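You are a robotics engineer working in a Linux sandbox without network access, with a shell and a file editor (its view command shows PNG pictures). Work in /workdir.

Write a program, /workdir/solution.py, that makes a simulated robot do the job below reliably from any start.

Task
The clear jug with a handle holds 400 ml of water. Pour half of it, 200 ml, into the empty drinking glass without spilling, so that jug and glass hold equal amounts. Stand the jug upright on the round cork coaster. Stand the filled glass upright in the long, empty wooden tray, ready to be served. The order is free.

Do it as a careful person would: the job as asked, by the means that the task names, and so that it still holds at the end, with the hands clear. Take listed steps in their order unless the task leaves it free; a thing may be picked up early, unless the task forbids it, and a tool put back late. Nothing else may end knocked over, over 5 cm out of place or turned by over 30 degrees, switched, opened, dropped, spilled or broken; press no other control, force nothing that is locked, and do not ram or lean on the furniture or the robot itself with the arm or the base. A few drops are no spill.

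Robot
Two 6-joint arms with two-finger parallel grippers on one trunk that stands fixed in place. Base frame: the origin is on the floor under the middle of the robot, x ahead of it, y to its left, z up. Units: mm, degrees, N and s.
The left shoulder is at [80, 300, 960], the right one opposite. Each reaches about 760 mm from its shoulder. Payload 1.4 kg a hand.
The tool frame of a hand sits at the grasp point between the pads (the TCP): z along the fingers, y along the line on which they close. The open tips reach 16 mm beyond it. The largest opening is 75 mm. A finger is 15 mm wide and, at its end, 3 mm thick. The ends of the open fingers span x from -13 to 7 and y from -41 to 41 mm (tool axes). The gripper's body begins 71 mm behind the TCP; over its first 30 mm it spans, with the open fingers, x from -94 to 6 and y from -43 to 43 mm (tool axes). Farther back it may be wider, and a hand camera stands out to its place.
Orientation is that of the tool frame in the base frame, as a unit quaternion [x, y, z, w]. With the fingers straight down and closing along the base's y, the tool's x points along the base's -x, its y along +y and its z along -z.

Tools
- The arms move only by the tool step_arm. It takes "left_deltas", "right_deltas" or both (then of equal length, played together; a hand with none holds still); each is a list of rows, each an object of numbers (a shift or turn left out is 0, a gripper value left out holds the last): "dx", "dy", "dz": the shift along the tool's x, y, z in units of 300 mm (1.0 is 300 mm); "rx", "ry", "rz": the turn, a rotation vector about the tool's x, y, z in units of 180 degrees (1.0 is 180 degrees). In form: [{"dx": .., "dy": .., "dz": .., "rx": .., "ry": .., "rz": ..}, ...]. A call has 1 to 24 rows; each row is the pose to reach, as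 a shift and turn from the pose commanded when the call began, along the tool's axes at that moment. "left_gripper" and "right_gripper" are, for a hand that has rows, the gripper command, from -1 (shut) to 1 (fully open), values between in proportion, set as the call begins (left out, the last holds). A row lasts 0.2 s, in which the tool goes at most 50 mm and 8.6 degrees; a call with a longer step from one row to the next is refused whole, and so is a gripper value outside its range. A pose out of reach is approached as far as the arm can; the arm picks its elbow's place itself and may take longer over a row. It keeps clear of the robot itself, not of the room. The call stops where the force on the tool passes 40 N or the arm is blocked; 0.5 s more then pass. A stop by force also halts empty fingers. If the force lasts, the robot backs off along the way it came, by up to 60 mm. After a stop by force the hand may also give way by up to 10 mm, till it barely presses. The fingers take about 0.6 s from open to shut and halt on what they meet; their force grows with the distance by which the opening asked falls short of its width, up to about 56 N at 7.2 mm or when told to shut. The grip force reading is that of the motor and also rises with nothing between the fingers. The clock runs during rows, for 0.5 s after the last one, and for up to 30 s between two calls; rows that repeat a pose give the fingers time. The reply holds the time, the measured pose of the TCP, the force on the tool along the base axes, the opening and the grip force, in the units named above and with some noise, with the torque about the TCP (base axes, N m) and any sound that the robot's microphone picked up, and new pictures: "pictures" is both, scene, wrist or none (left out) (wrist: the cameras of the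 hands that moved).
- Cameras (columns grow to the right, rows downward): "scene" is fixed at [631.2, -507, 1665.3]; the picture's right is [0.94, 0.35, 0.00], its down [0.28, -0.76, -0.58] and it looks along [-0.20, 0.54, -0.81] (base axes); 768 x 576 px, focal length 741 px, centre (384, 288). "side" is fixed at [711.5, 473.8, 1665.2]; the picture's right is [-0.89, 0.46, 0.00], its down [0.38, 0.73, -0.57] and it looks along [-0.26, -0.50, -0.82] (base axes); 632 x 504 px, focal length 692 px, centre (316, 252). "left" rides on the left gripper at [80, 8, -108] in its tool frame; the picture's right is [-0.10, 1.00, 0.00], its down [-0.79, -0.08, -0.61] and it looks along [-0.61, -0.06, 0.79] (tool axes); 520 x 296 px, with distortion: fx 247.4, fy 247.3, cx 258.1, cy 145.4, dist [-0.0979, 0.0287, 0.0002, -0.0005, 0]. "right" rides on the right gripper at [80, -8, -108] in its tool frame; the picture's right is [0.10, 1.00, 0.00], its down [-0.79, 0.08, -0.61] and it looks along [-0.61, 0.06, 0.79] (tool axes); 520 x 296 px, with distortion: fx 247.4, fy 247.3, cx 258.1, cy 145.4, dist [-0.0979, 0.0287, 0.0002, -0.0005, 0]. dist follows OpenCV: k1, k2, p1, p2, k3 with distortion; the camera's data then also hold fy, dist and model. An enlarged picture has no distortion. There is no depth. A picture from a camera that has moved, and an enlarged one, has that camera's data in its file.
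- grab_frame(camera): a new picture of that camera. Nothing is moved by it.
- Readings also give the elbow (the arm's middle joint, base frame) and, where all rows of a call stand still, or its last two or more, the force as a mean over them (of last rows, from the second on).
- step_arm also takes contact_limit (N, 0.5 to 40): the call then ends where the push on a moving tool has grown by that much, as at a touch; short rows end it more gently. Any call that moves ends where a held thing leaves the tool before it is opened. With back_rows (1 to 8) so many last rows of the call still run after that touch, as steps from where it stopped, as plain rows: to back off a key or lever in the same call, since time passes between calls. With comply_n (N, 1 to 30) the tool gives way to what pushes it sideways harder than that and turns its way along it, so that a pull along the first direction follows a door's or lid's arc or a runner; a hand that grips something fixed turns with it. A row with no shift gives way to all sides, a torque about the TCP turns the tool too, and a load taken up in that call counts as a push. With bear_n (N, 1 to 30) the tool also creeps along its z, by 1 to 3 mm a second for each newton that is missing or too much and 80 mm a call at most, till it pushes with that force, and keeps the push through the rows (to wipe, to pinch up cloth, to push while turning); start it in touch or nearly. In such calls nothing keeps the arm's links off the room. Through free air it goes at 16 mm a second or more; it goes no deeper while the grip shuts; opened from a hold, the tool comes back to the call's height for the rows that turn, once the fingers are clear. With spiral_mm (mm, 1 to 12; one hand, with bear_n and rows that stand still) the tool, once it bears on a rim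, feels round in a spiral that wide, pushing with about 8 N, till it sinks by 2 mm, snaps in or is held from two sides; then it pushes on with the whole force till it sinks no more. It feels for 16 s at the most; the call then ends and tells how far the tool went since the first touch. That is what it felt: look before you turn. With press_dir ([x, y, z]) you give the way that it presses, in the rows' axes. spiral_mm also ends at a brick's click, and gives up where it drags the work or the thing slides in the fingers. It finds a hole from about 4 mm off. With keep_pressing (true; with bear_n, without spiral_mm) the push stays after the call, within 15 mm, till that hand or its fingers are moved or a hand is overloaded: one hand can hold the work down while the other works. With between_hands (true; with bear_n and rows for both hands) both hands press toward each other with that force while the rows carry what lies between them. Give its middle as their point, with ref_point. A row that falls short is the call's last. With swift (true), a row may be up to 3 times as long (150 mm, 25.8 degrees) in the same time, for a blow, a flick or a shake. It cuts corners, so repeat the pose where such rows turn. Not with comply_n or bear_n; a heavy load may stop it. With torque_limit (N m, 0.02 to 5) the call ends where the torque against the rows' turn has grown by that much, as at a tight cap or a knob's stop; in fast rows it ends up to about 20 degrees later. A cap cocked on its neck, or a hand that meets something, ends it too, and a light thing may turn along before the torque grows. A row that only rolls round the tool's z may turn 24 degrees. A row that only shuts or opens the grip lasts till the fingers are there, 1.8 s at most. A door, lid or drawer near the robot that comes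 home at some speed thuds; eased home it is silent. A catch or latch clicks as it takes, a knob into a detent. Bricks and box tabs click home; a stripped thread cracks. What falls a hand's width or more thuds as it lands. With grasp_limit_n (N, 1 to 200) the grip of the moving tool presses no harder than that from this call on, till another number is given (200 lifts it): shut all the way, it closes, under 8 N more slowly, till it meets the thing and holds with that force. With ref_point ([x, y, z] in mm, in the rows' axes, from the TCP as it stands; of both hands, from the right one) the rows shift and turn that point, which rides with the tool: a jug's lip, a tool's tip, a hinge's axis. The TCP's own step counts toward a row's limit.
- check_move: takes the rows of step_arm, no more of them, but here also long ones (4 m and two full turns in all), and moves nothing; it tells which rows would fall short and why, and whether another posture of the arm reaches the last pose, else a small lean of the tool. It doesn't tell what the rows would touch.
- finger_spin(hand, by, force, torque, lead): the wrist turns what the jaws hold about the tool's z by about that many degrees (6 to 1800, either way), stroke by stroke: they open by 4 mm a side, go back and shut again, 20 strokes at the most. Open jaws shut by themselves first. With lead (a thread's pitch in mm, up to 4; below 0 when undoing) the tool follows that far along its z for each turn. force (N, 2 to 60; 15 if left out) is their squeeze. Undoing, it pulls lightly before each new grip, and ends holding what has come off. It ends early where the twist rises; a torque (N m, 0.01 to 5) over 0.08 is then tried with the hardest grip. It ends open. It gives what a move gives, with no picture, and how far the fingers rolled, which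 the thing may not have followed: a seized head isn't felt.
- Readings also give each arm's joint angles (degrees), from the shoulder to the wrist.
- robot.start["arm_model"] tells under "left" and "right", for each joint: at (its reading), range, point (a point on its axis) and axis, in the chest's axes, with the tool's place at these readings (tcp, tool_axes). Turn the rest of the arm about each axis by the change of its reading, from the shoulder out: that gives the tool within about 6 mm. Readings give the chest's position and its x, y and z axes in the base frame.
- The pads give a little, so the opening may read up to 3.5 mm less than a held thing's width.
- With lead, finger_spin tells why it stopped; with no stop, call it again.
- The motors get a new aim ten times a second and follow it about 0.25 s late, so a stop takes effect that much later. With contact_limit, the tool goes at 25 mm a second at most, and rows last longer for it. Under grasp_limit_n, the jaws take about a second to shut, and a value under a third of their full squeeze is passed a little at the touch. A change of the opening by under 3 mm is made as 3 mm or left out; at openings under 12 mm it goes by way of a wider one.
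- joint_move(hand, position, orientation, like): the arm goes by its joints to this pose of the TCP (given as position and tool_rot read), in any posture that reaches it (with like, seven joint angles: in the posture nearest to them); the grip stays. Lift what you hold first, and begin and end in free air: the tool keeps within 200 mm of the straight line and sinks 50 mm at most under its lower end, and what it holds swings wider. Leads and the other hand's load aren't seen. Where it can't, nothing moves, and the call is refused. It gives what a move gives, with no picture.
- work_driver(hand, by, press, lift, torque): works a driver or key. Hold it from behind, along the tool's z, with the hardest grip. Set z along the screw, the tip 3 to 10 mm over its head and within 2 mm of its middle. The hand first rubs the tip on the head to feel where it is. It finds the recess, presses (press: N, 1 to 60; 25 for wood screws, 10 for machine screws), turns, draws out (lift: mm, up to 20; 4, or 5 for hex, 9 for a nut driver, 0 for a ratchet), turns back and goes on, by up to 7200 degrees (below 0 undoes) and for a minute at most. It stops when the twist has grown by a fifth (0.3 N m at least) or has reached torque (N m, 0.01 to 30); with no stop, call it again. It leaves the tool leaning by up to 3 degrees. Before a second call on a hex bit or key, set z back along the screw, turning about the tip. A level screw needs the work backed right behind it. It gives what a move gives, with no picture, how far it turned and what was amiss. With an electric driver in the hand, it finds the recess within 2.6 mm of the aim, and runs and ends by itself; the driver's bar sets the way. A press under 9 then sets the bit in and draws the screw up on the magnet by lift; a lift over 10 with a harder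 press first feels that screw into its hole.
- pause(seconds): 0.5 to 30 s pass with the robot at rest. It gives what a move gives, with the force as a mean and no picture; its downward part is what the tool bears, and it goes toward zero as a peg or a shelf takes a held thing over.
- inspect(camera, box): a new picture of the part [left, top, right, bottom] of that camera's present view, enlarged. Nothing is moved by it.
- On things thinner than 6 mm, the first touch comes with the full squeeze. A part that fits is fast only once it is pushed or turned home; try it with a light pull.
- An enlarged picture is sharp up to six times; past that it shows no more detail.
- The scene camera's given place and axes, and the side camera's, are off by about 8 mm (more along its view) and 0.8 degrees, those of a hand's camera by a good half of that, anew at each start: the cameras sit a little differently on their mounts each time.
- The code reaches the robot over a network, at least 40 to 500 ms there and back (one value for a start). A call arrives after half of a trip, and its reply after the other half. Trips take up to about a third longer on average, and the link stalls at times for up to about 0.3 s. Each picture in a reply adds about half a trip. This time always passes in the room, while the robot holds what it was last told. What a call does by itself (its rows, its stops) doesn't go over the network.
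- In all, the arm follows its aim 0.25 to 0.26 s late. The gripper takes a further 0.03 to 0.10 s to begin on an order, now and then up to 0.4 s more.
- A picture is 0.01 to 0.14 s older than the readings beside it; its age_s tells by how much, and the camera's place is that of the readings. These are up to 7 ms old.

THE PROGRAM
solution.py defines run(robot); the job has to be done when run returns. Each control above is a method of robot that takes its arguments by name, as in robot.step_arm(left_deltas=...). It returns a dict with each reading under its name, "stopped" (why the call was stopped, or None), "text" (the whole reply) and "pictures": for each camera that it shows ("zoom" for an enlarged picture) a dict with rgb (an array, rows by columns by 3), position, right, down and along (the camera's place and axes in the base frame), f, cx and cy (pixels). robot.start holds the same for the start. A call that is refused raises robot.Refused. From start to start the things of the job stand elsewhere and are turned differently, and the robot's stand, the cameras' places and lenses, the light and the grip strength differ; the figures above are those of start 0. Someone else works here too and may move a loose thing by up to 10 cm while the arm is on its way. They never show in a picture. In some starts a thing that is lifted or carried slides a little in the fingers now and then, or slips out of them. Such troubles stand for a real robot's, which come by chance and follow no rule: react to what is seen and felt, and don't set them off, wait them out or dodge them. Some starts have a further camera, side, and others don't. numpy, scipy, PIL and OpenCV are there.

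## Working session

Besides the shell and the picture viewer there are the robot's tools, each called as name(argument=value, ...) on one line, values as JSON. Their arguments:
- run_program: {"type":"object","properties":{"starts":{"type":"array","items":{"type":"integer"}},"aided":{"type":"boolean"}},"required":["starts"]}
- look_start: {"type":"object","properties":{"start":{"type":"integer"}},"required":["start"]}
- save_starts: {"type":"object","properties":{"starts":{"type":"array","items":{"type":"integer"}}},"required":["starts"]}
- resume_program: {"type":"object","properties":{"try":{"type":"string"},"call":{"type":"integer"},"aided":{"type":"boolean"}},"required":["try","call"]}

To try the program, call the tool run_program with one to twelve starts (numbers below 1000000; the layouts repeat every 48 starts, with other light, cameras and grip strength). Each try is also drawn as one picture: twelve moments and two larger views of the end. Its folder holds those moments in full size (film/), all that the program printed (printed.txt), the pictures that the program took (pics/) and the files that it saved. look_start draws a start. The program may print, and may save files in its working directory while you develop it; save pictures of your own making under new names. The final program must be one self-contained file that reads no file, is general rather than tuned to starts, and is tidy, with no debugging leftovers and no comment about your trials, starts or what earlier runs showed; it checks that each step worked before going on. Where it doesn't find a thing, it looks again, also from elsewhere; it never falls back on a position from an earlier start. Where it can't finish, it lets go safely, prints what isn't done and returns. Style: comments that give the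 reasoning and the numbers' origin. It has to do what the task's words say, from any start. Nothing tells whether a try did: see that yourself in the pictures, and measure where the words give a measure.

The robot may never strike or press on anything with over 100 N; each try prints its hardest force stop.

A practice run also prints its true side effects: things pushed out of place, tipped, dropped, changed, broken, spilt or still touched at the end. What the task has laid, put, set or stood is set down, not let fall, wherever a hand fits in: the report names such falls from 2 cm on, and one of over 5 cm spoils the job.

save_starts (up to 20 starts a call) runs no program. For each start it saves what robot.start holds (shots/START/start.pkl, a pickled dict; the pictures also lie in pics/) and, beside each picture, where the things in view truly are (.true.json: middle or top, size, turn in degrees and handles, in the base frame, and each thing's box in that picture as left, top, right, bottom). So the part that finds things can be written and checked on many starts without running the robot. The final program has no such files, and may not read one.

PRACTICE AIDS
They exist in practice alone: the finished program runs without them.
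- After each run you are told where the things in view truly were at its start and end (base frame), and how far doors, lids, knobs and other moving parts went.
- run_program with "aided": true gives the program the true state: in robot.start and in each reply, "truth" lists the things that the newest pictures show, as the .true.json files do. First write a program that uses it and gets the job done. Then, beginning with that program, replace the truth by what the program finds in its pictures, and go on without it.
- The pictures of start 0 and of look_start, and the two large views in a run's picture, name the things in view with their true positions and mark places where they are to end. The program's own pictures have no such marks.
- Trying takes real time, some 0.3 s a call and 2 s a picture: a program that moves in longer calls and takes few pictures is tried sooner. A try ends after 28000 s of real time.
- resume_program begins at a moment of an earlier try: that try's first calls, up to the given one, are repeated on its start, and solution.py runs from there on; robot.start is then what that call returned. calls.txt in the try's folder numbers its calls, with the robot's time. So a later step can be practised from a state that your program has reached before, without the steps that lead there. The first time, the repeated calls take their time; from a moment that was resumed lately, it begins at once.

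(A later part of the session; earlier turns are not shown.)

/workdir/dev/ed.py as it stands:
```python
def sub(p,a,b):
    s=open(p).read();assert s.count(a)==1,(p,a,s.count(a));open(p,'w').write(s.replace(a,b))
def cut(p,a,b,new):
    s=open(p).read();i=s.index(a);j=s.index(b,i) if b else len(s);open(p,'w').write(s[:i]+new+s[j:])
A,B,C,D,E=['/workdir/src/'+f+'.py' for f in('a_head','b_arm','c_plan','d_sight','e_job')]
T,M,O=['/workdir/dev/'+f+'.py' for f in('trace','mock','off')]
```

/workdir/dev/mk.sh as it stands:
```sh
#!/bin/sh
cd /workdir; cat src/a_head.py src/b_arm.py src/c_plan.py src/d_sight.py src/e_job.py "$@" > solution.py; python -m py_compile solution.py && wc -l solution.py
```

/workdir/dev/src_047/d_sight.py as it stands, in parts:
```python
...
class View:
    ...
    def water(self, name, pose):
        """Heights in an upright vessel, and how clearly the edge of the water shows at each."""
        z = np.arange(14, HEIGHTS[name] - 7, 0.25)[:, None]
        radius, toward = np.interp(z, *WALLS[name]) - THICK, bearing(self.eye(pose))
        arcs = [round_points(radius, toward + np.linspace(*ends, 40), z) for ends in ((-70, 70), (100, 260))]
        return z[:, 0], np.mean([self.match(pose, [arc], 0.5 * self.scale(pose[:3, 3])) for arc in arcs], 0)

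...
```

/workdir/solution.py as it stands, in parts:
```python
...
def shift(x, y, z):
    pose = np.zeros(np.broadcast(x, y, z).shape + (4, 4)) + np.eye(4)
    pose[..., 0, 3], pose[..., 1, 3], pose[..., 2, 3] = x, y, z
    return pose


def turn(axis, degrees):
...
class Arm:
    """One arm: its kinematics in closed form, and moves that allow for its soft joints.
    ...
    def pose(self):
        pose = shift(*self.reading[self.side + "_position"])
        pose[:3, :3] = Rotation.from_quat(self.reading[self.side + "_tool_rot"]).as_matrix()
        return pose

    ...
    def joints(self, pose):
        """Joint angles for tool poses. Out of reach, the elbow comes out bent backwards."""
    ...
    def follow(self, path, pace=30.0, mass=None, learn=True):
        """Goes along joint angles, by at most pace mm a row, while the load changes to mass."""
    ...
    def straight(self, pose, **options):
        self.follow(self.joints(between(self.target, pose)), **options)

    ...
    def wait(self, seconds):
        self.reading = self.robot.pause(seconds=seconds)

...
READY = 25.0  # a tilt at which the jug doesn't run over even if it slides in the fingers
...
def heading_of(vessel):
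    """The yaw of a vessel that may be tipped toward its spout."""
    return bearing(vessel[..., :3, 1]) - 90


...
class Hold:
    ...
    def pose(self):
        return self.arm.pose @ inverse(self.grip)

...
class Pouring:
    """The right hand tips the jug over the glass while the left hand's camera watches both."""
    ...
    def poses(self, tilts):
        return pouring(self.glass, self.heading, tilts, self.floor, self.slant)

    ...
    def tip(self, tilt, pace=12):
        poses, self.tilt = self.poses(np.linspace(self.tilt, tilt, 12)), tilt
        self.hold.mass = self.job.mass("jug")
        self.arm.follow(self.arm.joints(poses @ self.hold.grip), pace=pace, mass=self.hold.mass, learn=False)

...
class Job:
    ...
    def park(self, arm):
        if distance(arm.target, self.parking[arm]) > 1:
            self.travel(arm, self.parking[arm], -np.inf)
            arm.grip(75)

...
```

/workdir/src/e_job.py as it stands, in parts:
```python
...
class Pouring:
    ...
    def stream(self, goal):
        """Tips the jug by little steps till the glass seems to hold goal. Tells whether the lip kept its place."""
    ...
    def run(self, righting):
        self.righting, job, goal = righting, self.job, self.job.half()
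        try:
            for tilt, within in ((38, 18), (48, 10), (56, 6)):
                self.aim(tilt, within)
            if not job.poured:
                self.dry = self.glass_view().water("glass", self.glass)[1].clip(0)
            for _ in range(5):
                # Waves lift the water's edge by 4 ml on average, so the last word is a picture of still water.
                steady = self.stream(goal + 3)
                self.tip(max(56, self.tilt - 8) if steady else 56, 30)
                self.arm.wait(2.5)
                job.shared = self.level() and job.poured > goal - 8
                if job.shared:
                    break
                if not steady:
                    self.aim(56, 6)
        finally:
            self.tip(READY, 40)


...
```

View /workdir/runs/048_start19/film.png

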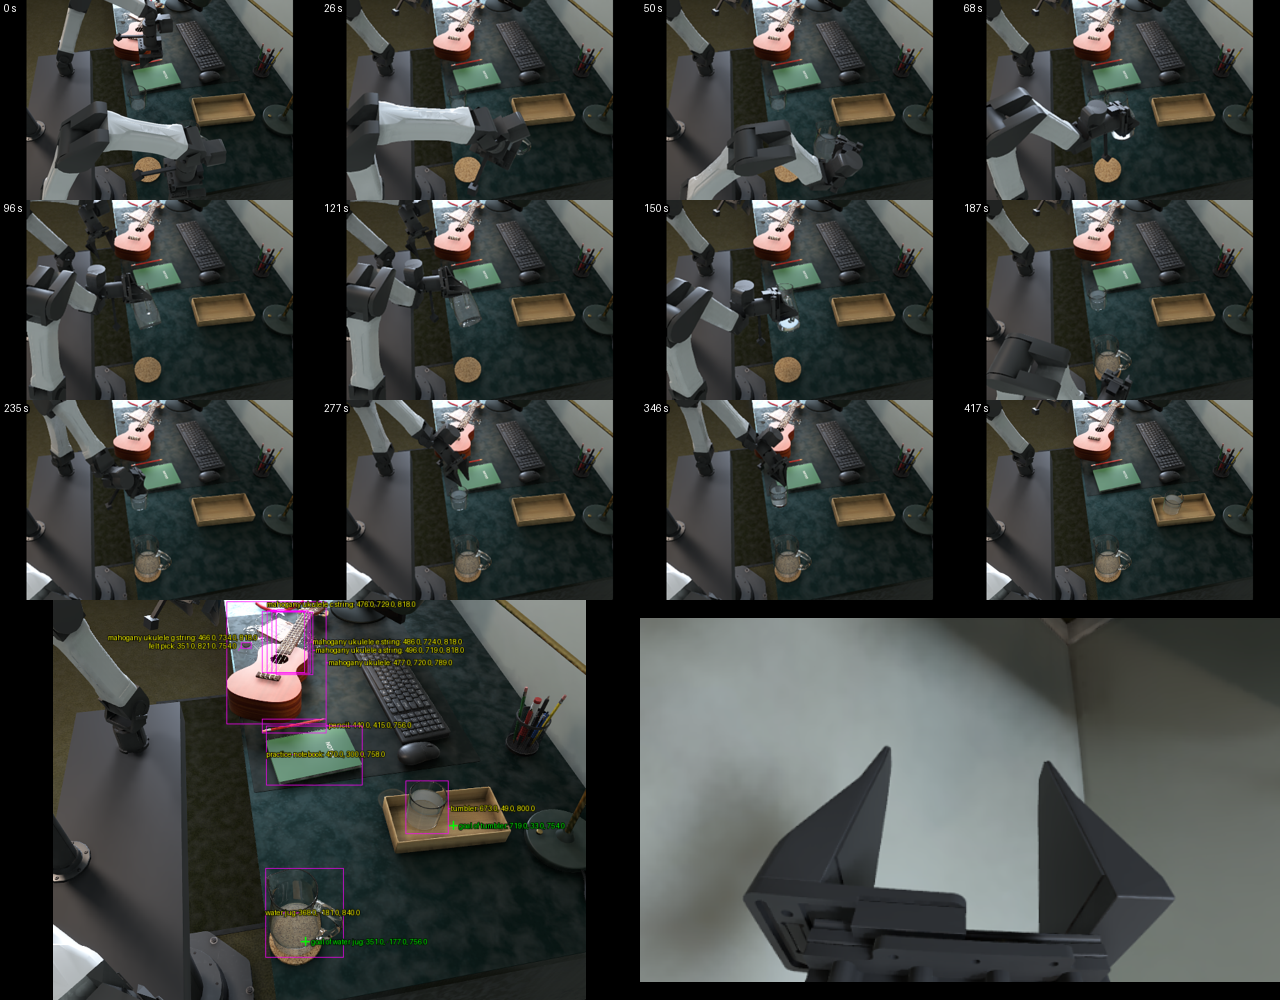

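```bash
cd /workdir; awk '$1>=172 && $1<=275' runs/048_start19/log.txt | grep -v -E " fit |track|mount|CLEAR" | cut -c1-130; echo; awk '$1>=228 && $1<=286' runs/048_start13/log.txt | grep -v -E " fit |track|mount|CLEAR" | cut -c1-130; awk '$1>=26 && $1<=35' runs/048_start29/log.txt | grep -v -E " fit |track|mount|CLEAR" | cut -c1-130
```

```text
176 194.9 SURVEYED off goal 10 286 fills [394.] poured 207
178 209.0   locate glass 0.61 [-5 -4 -2] err [-1  4 -2] tilt 0/0
180 209.0 TAKE glass left pitch 35
184 218.5   locate glass 0.22 [ 3 -4 -2] err [ 3  1 -3] tilt 0/0
192 228.9   closing at [ 0. -1.  1.]
194 231.9   relaxed [0. 1. 0.]
195 234.9 !! STOP  row 10 (left hand): the held thing left the tool
197 237.1     swing 0
197 237.1 TROUBLE the left arm stopped: stopped in row 10 (left hand): the hel
197 237.1 WITHDRAW above aim 0 [370. 135. 788.]
198 238.5   relaxed [-0. -0.  0.]
209 248.5 SURVEYED off goal 7 268 fills [394.] poured 207
211 262.6   locate glass 0.56 [-9 -1 -2] err [-6  2 -2] tilt 0/0
216 262.6 TAKE glass left pitch 35
220 275.1   locate glass 0.31 [ 4 -2  1] err [0 0 0] tilt 0/0
228 286.0   closing at [ 0.  1. -0.]
230 288.4   relaxed [0. 0. 0.]
231 291.6 !! STOP  row 10 (left hand): the held thing left the tool
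233 293.8     swing 0
233 293.8 TROUBLE the left arm stopped: stopped in row 10 (left hand): the hel
233 293.8 WITHDRAW above aim 0 [377. 128. 796.]
234 295.1   relaxed [ 0. -0.  0.]
245 305.4 SURVEYED off goal 7 265 fills [394.] poured 207
247 320.4   locate glass 0.58 [ 1  4 -2] err [ 0  6 -2] tilt 0/0
252 320.4 TAKE glass left pitch 35
256 332.2   locate glass 0.29 [ 0 -4  0] err [0 0 0] tilt 0/0
262 340.6   closing at [-0.  0. -0.]
264 343.2   relaxed [ 0. -0.  0.]
265 346.1 took 5.8
265 346.1 DELIVER
273 347.4   review True foot [364. 146. 770.] tilt 1 slid [ 0.  1. -0.]
273 347.4   landing room 19 [672.  55. 754.] lift 62 lean 0

229 290.6 SURVEYED off goal 9 223 fills [405. 422.] poured 209
231 303.1   locate glass 0.64 [1 4 1] err [0 2 1] tilt 0/0
233 303.1 TAKE glass left pitch 30
237 312.1   locate glass 0.25 [ 0 -4  3] err [-1 -3  3] tilt 0/0
241 318.6   closing at [ 0. -0. -0.]
243 321.5   relaxed [0. 0. 0.]
244 322.5     swing 18
245 323.5     swing 36
246 324.6     swing 52
247 326.1 !! STOP eft hand): the held thing left the tool
247 326.1     swing 15
249 328.4     swing 0
249 328.4 TROUBLE the left arm stopped: stopped (left hand): the held thing le
249 328.4 WITHDRAW above aim 0 [465.  32. 807.]
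250 329.8   relaxed [ 0. -0. -0.]
261 341.0 SURVEYED off goal 9 237 fills [405. 422.] poured 209
263 354.5   locate glass 0.61 [-5  7  1] err [-1  4  1] tilt 0/0
265 354.5 TAKE glass left pitch 26
269 363.5   locate glass 0.29 [ 0 -1  2] err [ 3 -1  2] tilt 0/0
273 370.3   closing at [0. 0. 0.]
275 373.1   relaxed [-0. -1.  1.]
276 374.2     swing 19
277 375.2     swing 46
278 376.3     swing 47
278 376.3 took 6.5
278 376.3 DELIVER
279 377.4     swing 50
283 377.4   review True foot [440.  31. 775.] tilt 3 slid [ 0.  4. -0.]
283 377.4   landing room 22 [694. 133. 754.] lift 62 lean 0
284 381.8     swing 41
285 382.9     swing 43
286 383.9     swing 44
 26  48.1 took 7.0
 26  48.1 DELIVER
 30  49.4   review True foot [478. -84. 775.] tilt 3 slid [-2.  2.  0.]
 30  49.4   landing room 24 [312. -95. 756.] lift 26 lean 0
 31  52.1     swing 47
 32  53.1     swing 52
 33  54.4 !! STOP ight hand): the held thing left the tool
 33  54.4     swing 8
 35  56.4     swing 1
 35  56.4 TROUBLE the right arm stopped: stopped (right hand): the held thing 
 35  56.4 WITHDRAW above aim 0 [483. -64. 825.]
```

```bash
cd /workdir; cp solution.py dev/good_048.py; cat > dev/dump.py <<'E'

# ---- calibration experiment: empty the jug beside the glass, so that the report tells the amount
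class _End(Exception): pass
_prun=Pouring.run
def _dump(s,righting):
    if POUR_FIRST: _prun(s,righting)
    print('estimate',s.job.poured,'fills',s.job.fills)
    s.job.park(s.job.left)
    s.glass=s.glass@turn('z',s.heading-heading_of(s.glass))@shift(-120,0,25)
    s.arm.straight(s.poses(READY)@s.hold.grip,pace=15)
    s.tip(56,30)
    for t in (70,80,90,100,108,114):
        ps,s.tilt=s.poses(np.linspace(s.tilt,t,12)),t
        s.arm.follow(s.arm.joints(ps@s.hold.grip).clip(Arm.LOW,Arm.HIGH),pace=10,mass=np.interp(t,[64,95],[min(.72,s.arm.mass),.32]),learn=False);s.arm.wait(2)
    s.arm.wait(8);print('tilt',np.degrees(np.arccos(s.hold.pose[2,2])))
    raise _End
Pouring.run=_dump
_run2=run
def run(robot):
    try: _run2(robot)
    except _End: pass
E
(echo "POUR_FIRST=True"; cat dev/dump.py) > /tmp/d1.py; dev/mk.sh dev/trace.py /tmp/d1.py
```

```text
1736 solution.py
```

run_program(starts=[21,31,33], aided=true)

```text
start 21: the program ran to its end; ended at 181 s after 171 calls; force stops 0; side effects: water jug tipped; spilled 193 ml or g; water jug is still touched; something was spilt; picture: runs/049_start21/film.png
truly, at the start (base frame, mm): water jug middle [634.0, -239.0, 834.0], turned -41.0 degrees; tumbler middle [485.0, 48.0, 796.0], turned -31.0 degrees; coaster top [360.0, -93.0, 756.0], turned -166.0 degrees; string tray top [685.0, 33.0, 754.0], turned 56.0 degrees; practice notebook middle [470.0, 300.0, 758.0], turned -84.0 degrees; pencil middle [440.0, 415.0, 756.0], turned 7.0 degrees; coaster middle [360.0, -93.0, 753.0], turned -166.0 degrees; mahogany ukulele middle [477.0, 720.0, 789.0], turned -26.0 degrees; computer mouse middle [730.0, 245.0, 771.0], turned -80.0 degrees; desk pad middle [594.0, 604.0, 751.0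], turned -90.0 degrees; desk lamp arm middle [677.0, 305.0, 1181.0], turned to 0.1 degrees (shut -25.0, open 30.0); string tray middle [685.0, 33.0, 770.0], turned 56.0 degrees; mahogany ukulele a string middle [496.0, 719.0, 818.0], slid to 0.0 (shut 0.0, open 3.0); mahogany ukulele e string middle [486.0, 724.0, 818.0], slid to 0.0 (shut 0.0, open 3.0); keyboard middle [755.0, 515.0, 765.0], turned -86.0 degrees; mahogany ukulele c string middle [476.0, 729.0, 818.0], slid to 0.0 (shut 0.0, open 3.0)
truly, at the end (base frame, mm): water jug middle [472.0, -108.0, 958.0], turned 58.0 degrees; tumbler middle [485.0, 48.0, 796.0], turned -31.0 degrees; coaster top [360.0, -93.0, 756.0], turned -166.0 degrees; string tray top [685.0, 33.0, 754.0], turned 56.0 degrees; coaster middle [360.0, -93.0, 753.0], turned -166.0 degrees; mahogany ukulele middle [477.0, 720.0, 789.0], turned -26.0 degrees; string tray middle [685.0, 33.0, 770.0], turned 56.0 degrees; pencil middle [440.0, 415.0, 756.0], turned 7.0 degrees; mahogany ukulele g string middle [466.0, 734.0, 818.0], slid to 0.0 (shut 0.0, open 3.0); mahogany ukulele c string middle [476.0, 729.0, 818.0], slid to 0.0 (shut 0.0, open 3.0); mahogany ukulele e string middle [486.0, 724.0, 818.0], slid to 0.0 (shut 0.0, open 3.0); mahogany ukulele a string middle [496.0, 719.0, 818.0], slid to 0.0 (shut 0.0, open 3.0); practice notebook middle [470.0, 300.0, 758.0], turned -84.0 degrees; felt pick middle [351.0, 821.0, 754.0], turned -90.0 degrees; desk pad middle [594.0, 604.0, 751.0], turned -90.0 degrees
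truly, parts that move: desk lamp arm turns from -25 (shut) to 30 (open) degrees: 0.1 at the start, 0.1 to 0.1 on the way, 0.1 at the end; mahogany ukulele a string slides from 0 (shut) to 3 (open) mm: 0 at the start, 0 to 0 on the way, 0 at the end; mahogany ukulele e string slides from 0 (shut) to 3 (open) mm: 0 at the start, 0 to 0 on the way, 0 at the end; mahogany ukulele c string slides from 0 (shut) to 3 (open) mm: 0 at the start, 0 to 0 on the way, 0 at the end; mahogany ukulele g string slides from 0 (shut) to 3 (open) mm: 0 at the start, 0 to 0 on the way, 0 at the end; desk lamp button slides from 0 (shut) to 3 (open) mm: -0 at the start, -0 to -0 on the way, -0 at the end
estimate 204.806363249867 fills [393.68087453053676]
tilt 114.11973928058237

start 31: the program ran to its end; ended at 197 s after 153 calls; force stops 0; side effects: water jug tipped; spilled 199 ml or g; water jug is still touched; something was spilt; picture: runs/049_start31/film.png
truly, at the start (base frame, mm): water jug middle [538.0, -275.0, 834.0], turned -80.0 degrees; tumbler middle [534.0, -16.0, 796.0], turned 57.0 degrees; coaster top [359.0, -227.0, 756.0], turned 55.0 degrees; string tray top [714.0, -139.0, 754.0], turned -100.0 degrees; pencil middle [440.0, 365.0, 756.0], turned 7.0 degrees; practice notebook middle [470.0, 250.0, 758.0], turned -84.0 degrees; mahogany ukulele middle [477.0, 670.0, 789.0], turned -26.0 degrees; desk pad middle [594.0, 554.0, 751.0], turned -90.0 degrees; computer mouse middle [730.0, 195.0, 771.0], turned -80.0 degrees; coaster middle [359.0, -227.0, 753.0], turned 55.0 degrees; mahogany ukulele a string middle [496.0, 669.0, 818.0], slid to 0.0 (shut 0.0, open 3.0); mahogany ukulele e string middle [486.0, 674.0, 818.0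], slid to 0.0 (shut 0.0, open 3.0); mahogany ukulele c string middle [476.0, 679.0, 818.0], slid to 0.0 (shut 0.0, open 3.0); mahogany ukulele g string middle [466.0, 684.0, 818.0], slid to 0.0 (shut 0.0, open 3.0); desk lamp arm middle [677.0, 255.0, 1181.0], turned to 0.1 degrees (shut -25.0, open 30.0); keyboard middle [755.0, 465.0, 765.0], turned -86.0 degrees
truly, at the end (base frame, mm): water jug middle [494.0, -172.0, 966.0], turned 88.0 degrees; tumbler middle [534.0, -16.0, 796.0], turned 57.0 degrees; coaster top [359.0, -227.0, 756.0], turned 55.0 degrees; string tray top [714.0, -139.0, 754.0], turned -101.0 degrees; mahogany ukulele middle [477.0, 670.0, 789.0], turned -26.0 degrees; coaster middle [359.0, -227.0, 753.0], turned 55.0 degrees; string tray middle [714.0, -139.0, 770.0], turned -101.0 degrees; mahogany ukulele g string middle [466.0, 684.0, 818.0], slid to 0.0 (shut 0.0, open 3.0); mahogany ukulele c string middle [476.0, 679.0, 818.0], slid to 0.0 (shut 0.0, open 3.0); mahogany ukulele e string middle [486.0, 674.0, 818.0], slid to 0.0 (shut 0.0, open 3.0); mahogany ukulele a string middle [496.0, 669.0, 818.0], slid to 0.0 (shut 0.0, open 3.0); pencil middle [440.0, 365.0, 756.0], turned 7.0 degrees; felt pick middle [351.0, 771.0, 754.0], turned -90.0 degrees; peach-dot string sleeve middle [438.0, 802.0, 752.0], its own corners [[384.0, 843.0, 752.0], [399.0, 746.0, 752.0], [494.0, 760.0, 752.0], [477.0, 860.0, 752.0]], 100% lying open; torn plain string sleeve middle [398.0, 831.0, 752.0], its own corners [[346.0, 866.0, 752.0], [358.0, 783.0, 752.0], [440.0, 779.0, 752.0], [443.0, 886.0, 752.0]], 100% lying open
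truly, parts that move: mahogany ukulele a string slides from 0 (shut) to 3 (open) mm: 0 at the start, 0 to 0 on the way, 0 at the end; mahogany ukulele e string slides from 0 (shut) to 3 (open) mm: 0 at the start, 0 to 0 on the way, 0 at the end; mahogany ukulele c string slides from 0 (shut) to 3 (open) mm: 0 at the start, 0 to 0 on the way, 0 at the end; mahogany ukulele g string slides from 0 (shut) to 3 (open) mm: 0 at the start, 0 to 0 on the way, 0 at the end; desk lamp arm turns from -25 (shut) to 30 (open) degrees: 0.1 at the start, 0.1 to 0.1 on the way, 0.1 at the end; top desk drawer unit drawer slides from 0 (shut) to 455 (open) mm: 0 at the start, 0 to 0 on the way, 0 at the end; desk lamp button slides from 0 (shut) to 3 (open) mm: -0 at the start, -0 to -0 on the way, -0 at the end
estimate 199.72199383981425 fills [402.41007957171536]
tilt 108.87622131217168

start 33: the program ran to its end; ended at 171 s after 173 calls; force stops 0; side effects: water jug tipped; spilled 198 ml or g; water jug is still touched; something was spilt; picture: runs/049_start33/film.png
truly, at the start (base frame, mm): water jug middle [587.0, -237.0, 834.0], turned -142.0 degrees; tumbler middle [435.0, 112.0, 796.0], turned -167.0 degrees; coaster top [359.0, -91.0, 756.0], turned -48.0 degrees; string tray top [686.0, 40.0, 754.0], turned 64.0 degrees; practice notebook middle [420.0, 300.0, 758.0], turned -84.0 degrees; pencil middle [390.0, 415.0, 756.0], turned 7.0 degrees; coaster middle [359.0, -91.0, 753.0], turned -48.0 degrees; computer mouse middle [680.0, 245.0, 771.0], turned -80.0 degrees; mahogany ukulele middle [427.0, 720.0, 789.0], turned -26.0 degrees; desk pad middle [544.0, 604.0, 751.0], turned -90.0 degrees; desk lamp arm middle [627.0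, 305.0, 1181.0], turned to 0.1 degrees (shut -25.0, open 30.0); keyboard middle [705.0, 515.0, 765.0], turned -86.0 degrees; string tray middle [686.0, 40.0, 770.0], turned 64.0 degrees
truly, at the end (base frame, mm): water jug middle [431.0, -36.0, 946.0], turned 126.0 degrees; tumbler middle [435.0, 112.0, 796.0], turned -167.0 degrees; coaster top [359.0, -91.0, 756.0], turned -48.0 degrees; string tray top [686.0, 40.0, 754.0], turned 64.0 degrees; coaster middle [359.0, -91.0, 753.0], turned -48.0 degrees; mahogany ukulele middle [427.0, 720.0, 789.0], turned -26.0 degrees; pencil middle [390.0, 415.0, 756.0], turned 7.0 degrees; mahogany ukulele c string middle [426.0, 729.0, 818.0], slid to 0.0 (shut 0.0, open 3.0); string tray middle [686.0, 40.0, 770.0], turned 64.0 degrees; practice notebook middle [420.0, 300.0, 758.0], turned -84.0 degrees; desk lamp arm middle [627.0, 305.0, 1181.0], turned to 0.1 degrees (shut -25.0, open 30.0); desk pad middle [544.0, 604.0, 751.0], turned -90.0 degrees; computer mouse middle [680.0, 245.0, 771.0], turned -80.0 degrees
truly, parts that move: desk lamp arm turns from -25 (shut) to 30 (open) degrees: 0.1 at the start, 0.1 to 0.1 on the way, 0.1 at the end; mahogany ukulele c string slides from 0 (shut) to 3 (open) mm: 0 at the start, 0 to 0 on the way, 0 at the end; desk lamp button slides from 0 (shut) to 3 (open) mm: -0 at the start, -0 to -0 on the way, -0 at the end
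estimate 200.73745391497016 fills [415.36970733787524]
tilt 100.54391961172944
```

```bash
cd /workdir; (echo "POUR_FIRST=False"; cat dev/dump.py) > /tmp/d1.py; dev/mk.sh dev/trace.py /tmp/d1.py
```

```text
1736 solution.py
```

run_program(starts=[69,127,1009,960030], aided=true)

```text
start 69: the program ran to its end; ended at 147 s after 98 calls; force stops 0; side effects: water jug tipped; spilled 399 ml or g; water jug is still touched; something was spilt; picture: runs/050_start69/film.png
truly, at the start (base frame, mm): water jug middle [634.0, -239.0, 834.0], turned -41.0 degrees; tumbler middle [485.0, 48.0, 796.0], turned -31.0 degrees; coaster top [360.0, -93.0, 756.0], turned -166.0 degrees; string tray top [685.0, 33.0, 754.0], turned 56.0 degrees; practice notebook middle [470.0, 300.0, 758.0], turned -84.0 degrees; pencil middle [440.0, 415.0, 756.0], turned 7.0 degrees; coaster middle [360.0, -93.0, 753.0], turned -166.0 degrees; mahogany ukulele middle [477.0, 720.0, 789.0], turned -26.0 degrees; computer mouse middle [730.0, 245.0, 771.0], turned -80.0 degrees; desk pad middle [594.0, 604.0, 751.0], turned -90.0 degrees; desk lamp arm middle [677.0, 305.0, 1181.0], turned to 0.1 degrees (shut -25.0, open 30.0); string tray middle [685.0, 33.0, 770.0], turned 56.0 degrees; mahogany ukulele a string middle [496.0, 719.0, 818.0], slid to 0.0 (shut 0.0, open 3.0); mahogany ukulele e string middle [486.0, 724.0, 818.0], slid to 0.0 (shut 0.0, open 3.0); keyboard middle [755.0, 515.0, 765.0], turned -86.0 degrees; mahogany ukulele c string middle [476.0, 729.0, 818.0], slid to 0.0 (shut 0.0, open 3.0)
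truly, at the end (base frame, mm): water jug middle [493.0, -97.0, 951.0], turned 91.0 degrees; tumbler middle [485.0, 48.0, 796.0], turned -31.0 degrees; coaster top [360.0, -93.0, 756.0], turned -166.0 degrees; string tray top [685.0, 33.0, 754.0], turned 56.0 degrees; coaster middle [360.0, -93.0, 753.0], turned -166.0 degrees; mahogany ukulele middle [477.0, 720.0, 789.0], turned -26.0 degrees; string tray middle [685.0, 33.0, 770.0], turned 56.0 degrees; pencil middle [440.0, 415.0, 756.0], turned 7.0 degrees; mahogany ukulele g string middle [466.0, 734.0, 818.0], slid to 0.0 (shut 0.0, open 3.0); mahogany ukulele c string middle [476.0, 729.0, 818.0], slid to 0.0 (shut 0.0, open 3.0); mahogany ukulele e string middle [486.0, 724.0, 818.0], slid to 0.0 (shut 0.0, open 3.0); mahogany ukulele a string middle [496.0, 719.0, 818.0], slid to 0.0 (shut 0.0, open 3.0); practice notebook middle [470.0, 300.0, 758.0], turned -84.0 degrees; felt pick middle [351.0, 821.0, 754.0], turned -90.0 degrees; desk pad middle [594.0, 604.0, 751.0], turned -90.0 degrees; desk lamp arm middle [677.0, 305.0, 1181.0], turned to 0.1 degrees (shut -25.0, open 30.0)
truly, parts that move: desk lamp arm turns from -25 (shut) to 30 (open) degrees: 0.1 at the start, 0.1 to 0.1 on the way, 0.1 at the end; mahogany ukulele a string slides from 0 (shut) to 3 (open) mm: 0 at the start, 0 to 0 on the way, 0 at the end; mahogany ukulele e string slides from 0 (shut) to 3 (open) mm: 0 at the start, 0 to 0 on the way, 0 at the end; mahogany ukulele c string slides from 0 (shut) to 3 (open) mm: 0 at the start, 0 to 0 on the way, 0 at the end; mahogany ukulele g string slides from 0 (shut) to 3 (open) mm: 0 at the start, 0 to 0 on the way, 0 at the end; desk lamp button slides from 0 (shut) to 3 (open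) mm: -0 at the start, -0 to -0 on the way, -0 at the end
Trouble: the tray has been moved.
estimate 0.0 fills [395.1412523401066, 395.1412523401066]
tilt 109.69153150845558

start 127: the program ran to its end; ended at 237 s after 141 calls; force stops 0; side effects: water jug tipped; spilled 399 ml or g; water jug is still touched; something was spilt; picture: runs/050_start127/film.png
truly, at the start (base frame, mm): water jug middle [538.0, -275.0, 834.0], turned -80.0 degrees; tumbler middle [534.0, -16.0, 796.0], turned 57.0 degrees; coaster top [359.0, -227.0, 756.0], turned 55.0 degrees; string tray top [714.0, -139.0, 754.0], turned -100.0 degrees; pencil middle [440.0, 365.0, 756.0], turned 7.0 degrees; coaster middle [359.0, -227.0, 753.0], turned 55.0 degrees; practice notebook middle [470.0, 250.0, 758.0], turned -84.0 degrees; mahogany ukulele middle [477.0, 670.0, 789.0], turned -26.0 degrees; desk pad middle [594.0, 554.0, 751.0], turned -90.0 degrees; computer mouse middle [730.0, 195.0, 771.0], turned -80.0 degrees; string tray middle [714.0, -139.0, 770.0], turned -100.0 degrees; mahogany ukulele a string middle [496.0, 669.0, 818.0], slid to 0.0 (shut 0.0, open 3.0); desk lamp arm middle [677.0, 255.0, 1181.0], turned to 0.1 degrees (shut -25.0, open 30.0); keyboard middle [755.0, 465.0, 765.0], turned -86.0 degrees
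truly, at the end (base frame, mm): water jug middle [509.0, -172.0, 963.0], turned 77.0 degrees; tumbler middle [534.0, -16.0, 796.0], turned 57.0 degrees; coaster top [360.0, -226.0, 756.0], turned 55.0 degrees; string tray top [714.0, -139.0, 754.0], turned -101.0 degrees; mahogany ukulele middle [477.0, 670.0, 789.0], turned -26.0 degrees; coaster middle [360.0, -226.0, 753.0], turned 55.0 degrees; string tray middle [714.0, -139.0, 770.0], turned -101.0 degrees; mahogany ukulele a string middle [496.0, 669.0, 818.0], slid to 0.0 (shut 0.0, open 3.0); pencil middle [440.0, 365.0, 756.0], turned 7.0 degrees
truly, parts that move: mahogany ukulele a string slides from 0 (shut) to 3 (open) mm: 0 at the start, 0 to 0 on the way, 0 at the end; desk lamp arm turns from -25 (shut) to 30 (open) degrees: 0.1 at the start, 0.1 to 0.1 on the way, 0.1 at the end
estimate 0.0 fills [405.3108662236562, 409.6321338641735]
tilt 113.47906510564165

start 1009: the program ran to its end; ended at 127 s after 73 calls; force stops 0; side effects: water jug tipped; spilled 399 ml or g; water jug is still touched; something was spilt; picture: runs/050_start1009/film.png
truly, at the start (base frame, mm): water jug middle [595.0, -160.0, 834.0], turned -49.0 degrees; tumbler middle [400.0, 184.0, 796.0], turned 71.0 degrees; coaster top [300.0, -35.0, 756.0], turned 60.0 degrees; string tray top [614.0, 83.0, 754.0], turned 4.0 degrees; practice notebook middle [420.0, 350.0, 758.0], turned -84.0 degrees; pencil middle [390.0, 465.0, 756.0], turned 7.0 degrees; computer mouse middle [680.0, 295.0, 771.0], turned -80.0 degrees; coaster middle [300.0, -35.0, 753.0], turned 60.0 degrees; string tray middle [614.0, 83.0, 770.0], turned 4.0 degrees; desk lamp arm middle [627.0, 355.0, 1181.0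], turned to 0.1 degrees (shut -25.0, open 30.0); mahogany ukulele middle [427.0, 770.0, 789.0], turned -26.0 degrees; desk pad middle [544.0, 654.0, 751.0], turned -90.0 degrees; keyboard middle [705.0, 565.0, 765.0], turned -86.0 degrees
truly, at the end (base frame, mm): water jug middle [427.0, 15.0, 971.0], turned 99.0 degrees; tumbler middle [400.0, 184.0, 796.0], turned 72.0 degrees; coaster top [300.0, -35.0, 756.0], turned 60.0 degrees; string tray top [614.0, 83.0, 754.0], turned 4.0 degrees; pencil middle [390.0, 465.0, 756.0], turned 7.0 degrees; mahogany ukulele middle [427.0, 770.0, 789.0], turned -26.0 degrees; coaster middle [300.0, -35.0, 753.0], turned 60.0 degrees; string tray middle [614.0, 83.0, 770.0], turned 4.0 degrees; practice notebook middle [420.0, 350.0, 758.0], turned -84.0 degrees; mahogany ukulele c string middle [426.0, 779.0, 818.0], slid to 0.0 (shut 0.0, open 3.0); desk lamp arm middle [627.0, 355.0, 1181.0], turned to 0.1 degrees (shut -25.0, open 30.0); desk pad middle [544.0, 654.0, 751.0], turned -90.0 degrees; felt pick middle [301.0, 871.0, 754.0], turned -90.0 degrees; computer mouse middle [680.0, 295.0, 771.0], turned -80.0 degrees
truly, parts that move: desk lamp arm turns from -25 (shut) to 30 (open) degrees: 0.1 at the start, 0.1 to 0.1 on the way, 0.1 at the end; mahogany ukulele c string slides from 0 (shut) to 3 (open) mm: 0 at the start, 0 to 0 on the way, 0 at the end; mahogany ukulele g string slides from 0 (shut) to 3 (open) mm: 0 at the start, 0 to 0 on the way, 0 at the end; mahogany ukulele e string slides from 0 (shut) to 3 (open) mm: 0 at the start, 0 to 0 on the way, 0 at the end; mahogany ukulele a string slides from 0 (shut) to 3 (open) mm: 0 at the start, 0 to 0 on the way, 0 at the end; desk lamp button slides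 from 0 (shut) to 3 (open) mm: -0 at the start, -0 to -0 on the way, -0 at the end; top desk drawer unit drawer slides from 0 (shut) to 455 (open) mm: 0 at the start, 0 to 0 on the way, 0 at the end
estimate 0.0 fills [398.05678134947465]
tilt 107.57951658998219

start 960030: the program ran to its end; ended at 136 s after 69 calls; force stops 0; side effects: water jug tipped; spilled 399 ml or g; water jug is still touched; something was spilt; picture: runs/050_start960030/film.png
truly, at the start (base frame, mm): water jug middle [441.0, -259.0, 834.0], turned -134.0 degrees; tumbler middle [474.0, 66.0, 796.0], turned -132.0 degrees; coaster top [343.0, -136.0, 756.0], turned -109.0 degrees; string tray top [638.0, -102.0, 754.0], turned -13.0 degrees; coaster middle [343.0, -136.0, 753.0], turned -109.0 degrees; practice notebook middle [757.0, 163.0, 758.0], turned -129.0 degrees; string tray middle [638.0, -102.0, 770.0], turned -13.0 degrees; pencil middle [817.0, 265.0, 756.0], turned -38.0 degrees
truly, at the end (base frame, mm): water jug middle [455.0, -121.0, 948.0], turned 76.0 degrees; tumbler middle [474.0, 66.0, 796.0], turned -132.0 degrees; coaster top [343.0, -136.0, 756.0], turned -109.0 degrees; string tray top [638.0, -102.0, 754.0], turned -13.0 degrees; coaster middle [343.0, -136.0, 753.0], turned -109.0 degrees; string tray middle [638.0, -102.0, 770.0], turned -13.0 degrees
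truly, parts that move: top desk drawer unit drawer slides from 0 (shut) to 455 (open) mm: 0 at the start, 0 to 0 on the way, 0 at the end
estimate 0.0 fills [398.05678134947465]
tilt 106.35178568082324
```

```bash
cd /workdir; python - <<'E'
exec(open('dev/ed.py').read())
sub(E,'''                # Waves lift the water's edge by 4 ml on average, so the last word is a picture of still water.
                steady = self.stream(goal + 3)
''','''                # Waves lift the water's edge by some ml, and some ml more run while the jug tips back.
                # The two about cancel, but the last word is a picture of still water.
                steady = self.stream(goal)
''')
E
dev/mk.sh dev/trace.py; ls shots | wc -l; ls shots | sort -n | tail -30 | tr '\n' ' '; for d in runs/050_*; do grep -c " side " $d/log.txt; done; python -c "
import numpy as np
r=np.random.default_rng(5);print([int(48*r.integers(2,20000)+r.integers(0,36)) for _ in range(20)])"
```

```text
1715 solution.py
48
18 19 20 21 22 23 24 25 26 27 28 29 30 31 32 33 34 35 48 49 50 57 60 96 105 153 201 1017 5001 20002 26
108
45
25
[643996, 21869, 450162, 605050, 940321, 266845, 548366, 125857, 1057, 142931, 183431, 720248, 271023, 252803, 170720, 765822, 111182, 602945, 639240, 636434]
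```

save_starts(starts=[643996,21869,450162,605050,940321,266845,548366,125857,1057,142931,183431,720248,271023,252803,170720,765822,111182,602945,639240,636434])

```text
shots/643996: start.pkl, pics/000_scene.true.json, pics/000_right.true.json, pics/000_left.true.json, pics/000_side.true.json
shots/21869: start.pkl, pics/000_scene.true.json, pics/000_right.true.json, pics/000_left.true.json, pics/000_side.true.json
shots/450162: start.pkl, pics/000_scene.true.json, pics/000_right.true.json, pics/000_left.true.json, pics/000_side.true.json
shots/605050: start.pkl, pics/000_scene.true.json, pics/000_right.true.json, pics/000_left.true.json, pics/000_side.true.json
shots/940321: start.pkl, pics/000_scene.true.json, pics/000_right.true.json, pics/000_left.true.json, pics/000_side.true.json
shots/266845: start.pkl, pics/000_scene.true.json, pics/000_right.true.json, pics/000_left.true.json, pics/000_side.true.json
shots/548366: start.pkl, pics/000_scene.true.json, pics/000_right.true.json, pics/000_left.true.json, pics/000_side.true.json
shots/125857: start.pkl, pics/000_scene.true.json, pics/000_right.true.json, pics/000_left.true.json, pics/000_side.true.json
shots/1057: start.pkl, pics/000_scene.true.json, pics/000_right.true.json, pics/000_left.true.json, pics/000_side.true.json
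shots/142931: start.pkl, pics/000_scene.true.json, pics/000_right.true.json, pics/000_left.true.json, pics/000_side.true.json
shots/183431: start.pkl, pics/000_scene.true.json, pics/000_right.true.json, pics/000_left.true.json, pics/000_side.true.json
shots/720248: start.pkl, pics/000_scene.true.json, pics/000_right.true.json, pics/000_left.true.json, pics/000_side.true.json
shots/271023: start.pkl, pics/000_scene.true.json, pics/000_right.true.json, pics/000_left.true.json, pics/000_side.true.json
shots/252803: start.pkl, pics/000_scene.true.json, pics/000_right.true.json, pics/000_left.true.json, pics/000_side.true.json
shots/170720: start.pkl, pics/000_scene.true.json, pics/000_right.true.json, pics/000_left.true.json, pics/000_side.true.json
shots/765822: start.pkl, pics/000_scene.true.json, pics/000_right.true.json, pics/000_left.true.json, pics/000_side.true.json
shots/111182: start.pkl, pics/000_scene.true.json, pics/000_right.true.json, pics/000_left.true.json, pics/000_side.true.json
shots/602945: start.pkl, pics/000_scene.true.json, pics/000_right.true.json, pics/000_left.true.json, pics/000_side.true.json
shots/639240: start.pkl, pics/000_scene.true.json, pics/000_right.true.json, pics/000_left.true.json, pics/000_side.true.json
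shots/636434: start.pkl, pics/000_scene.true.json, pics/000_right.true.json, pics/000_left.true.json, pics/000_side.true.json
```

```bash
cd /workdir; cat > dev/noside.py <<'E'

# ---- development: behave as if there were no side camera
_run3=run
def run(robot):
    robot.start['pictures'].pop('side',None)
    _run3(robot)
E
dev/mk.sh dev/trace.py dev/noside.py
```

```text
1721 solution.py
```

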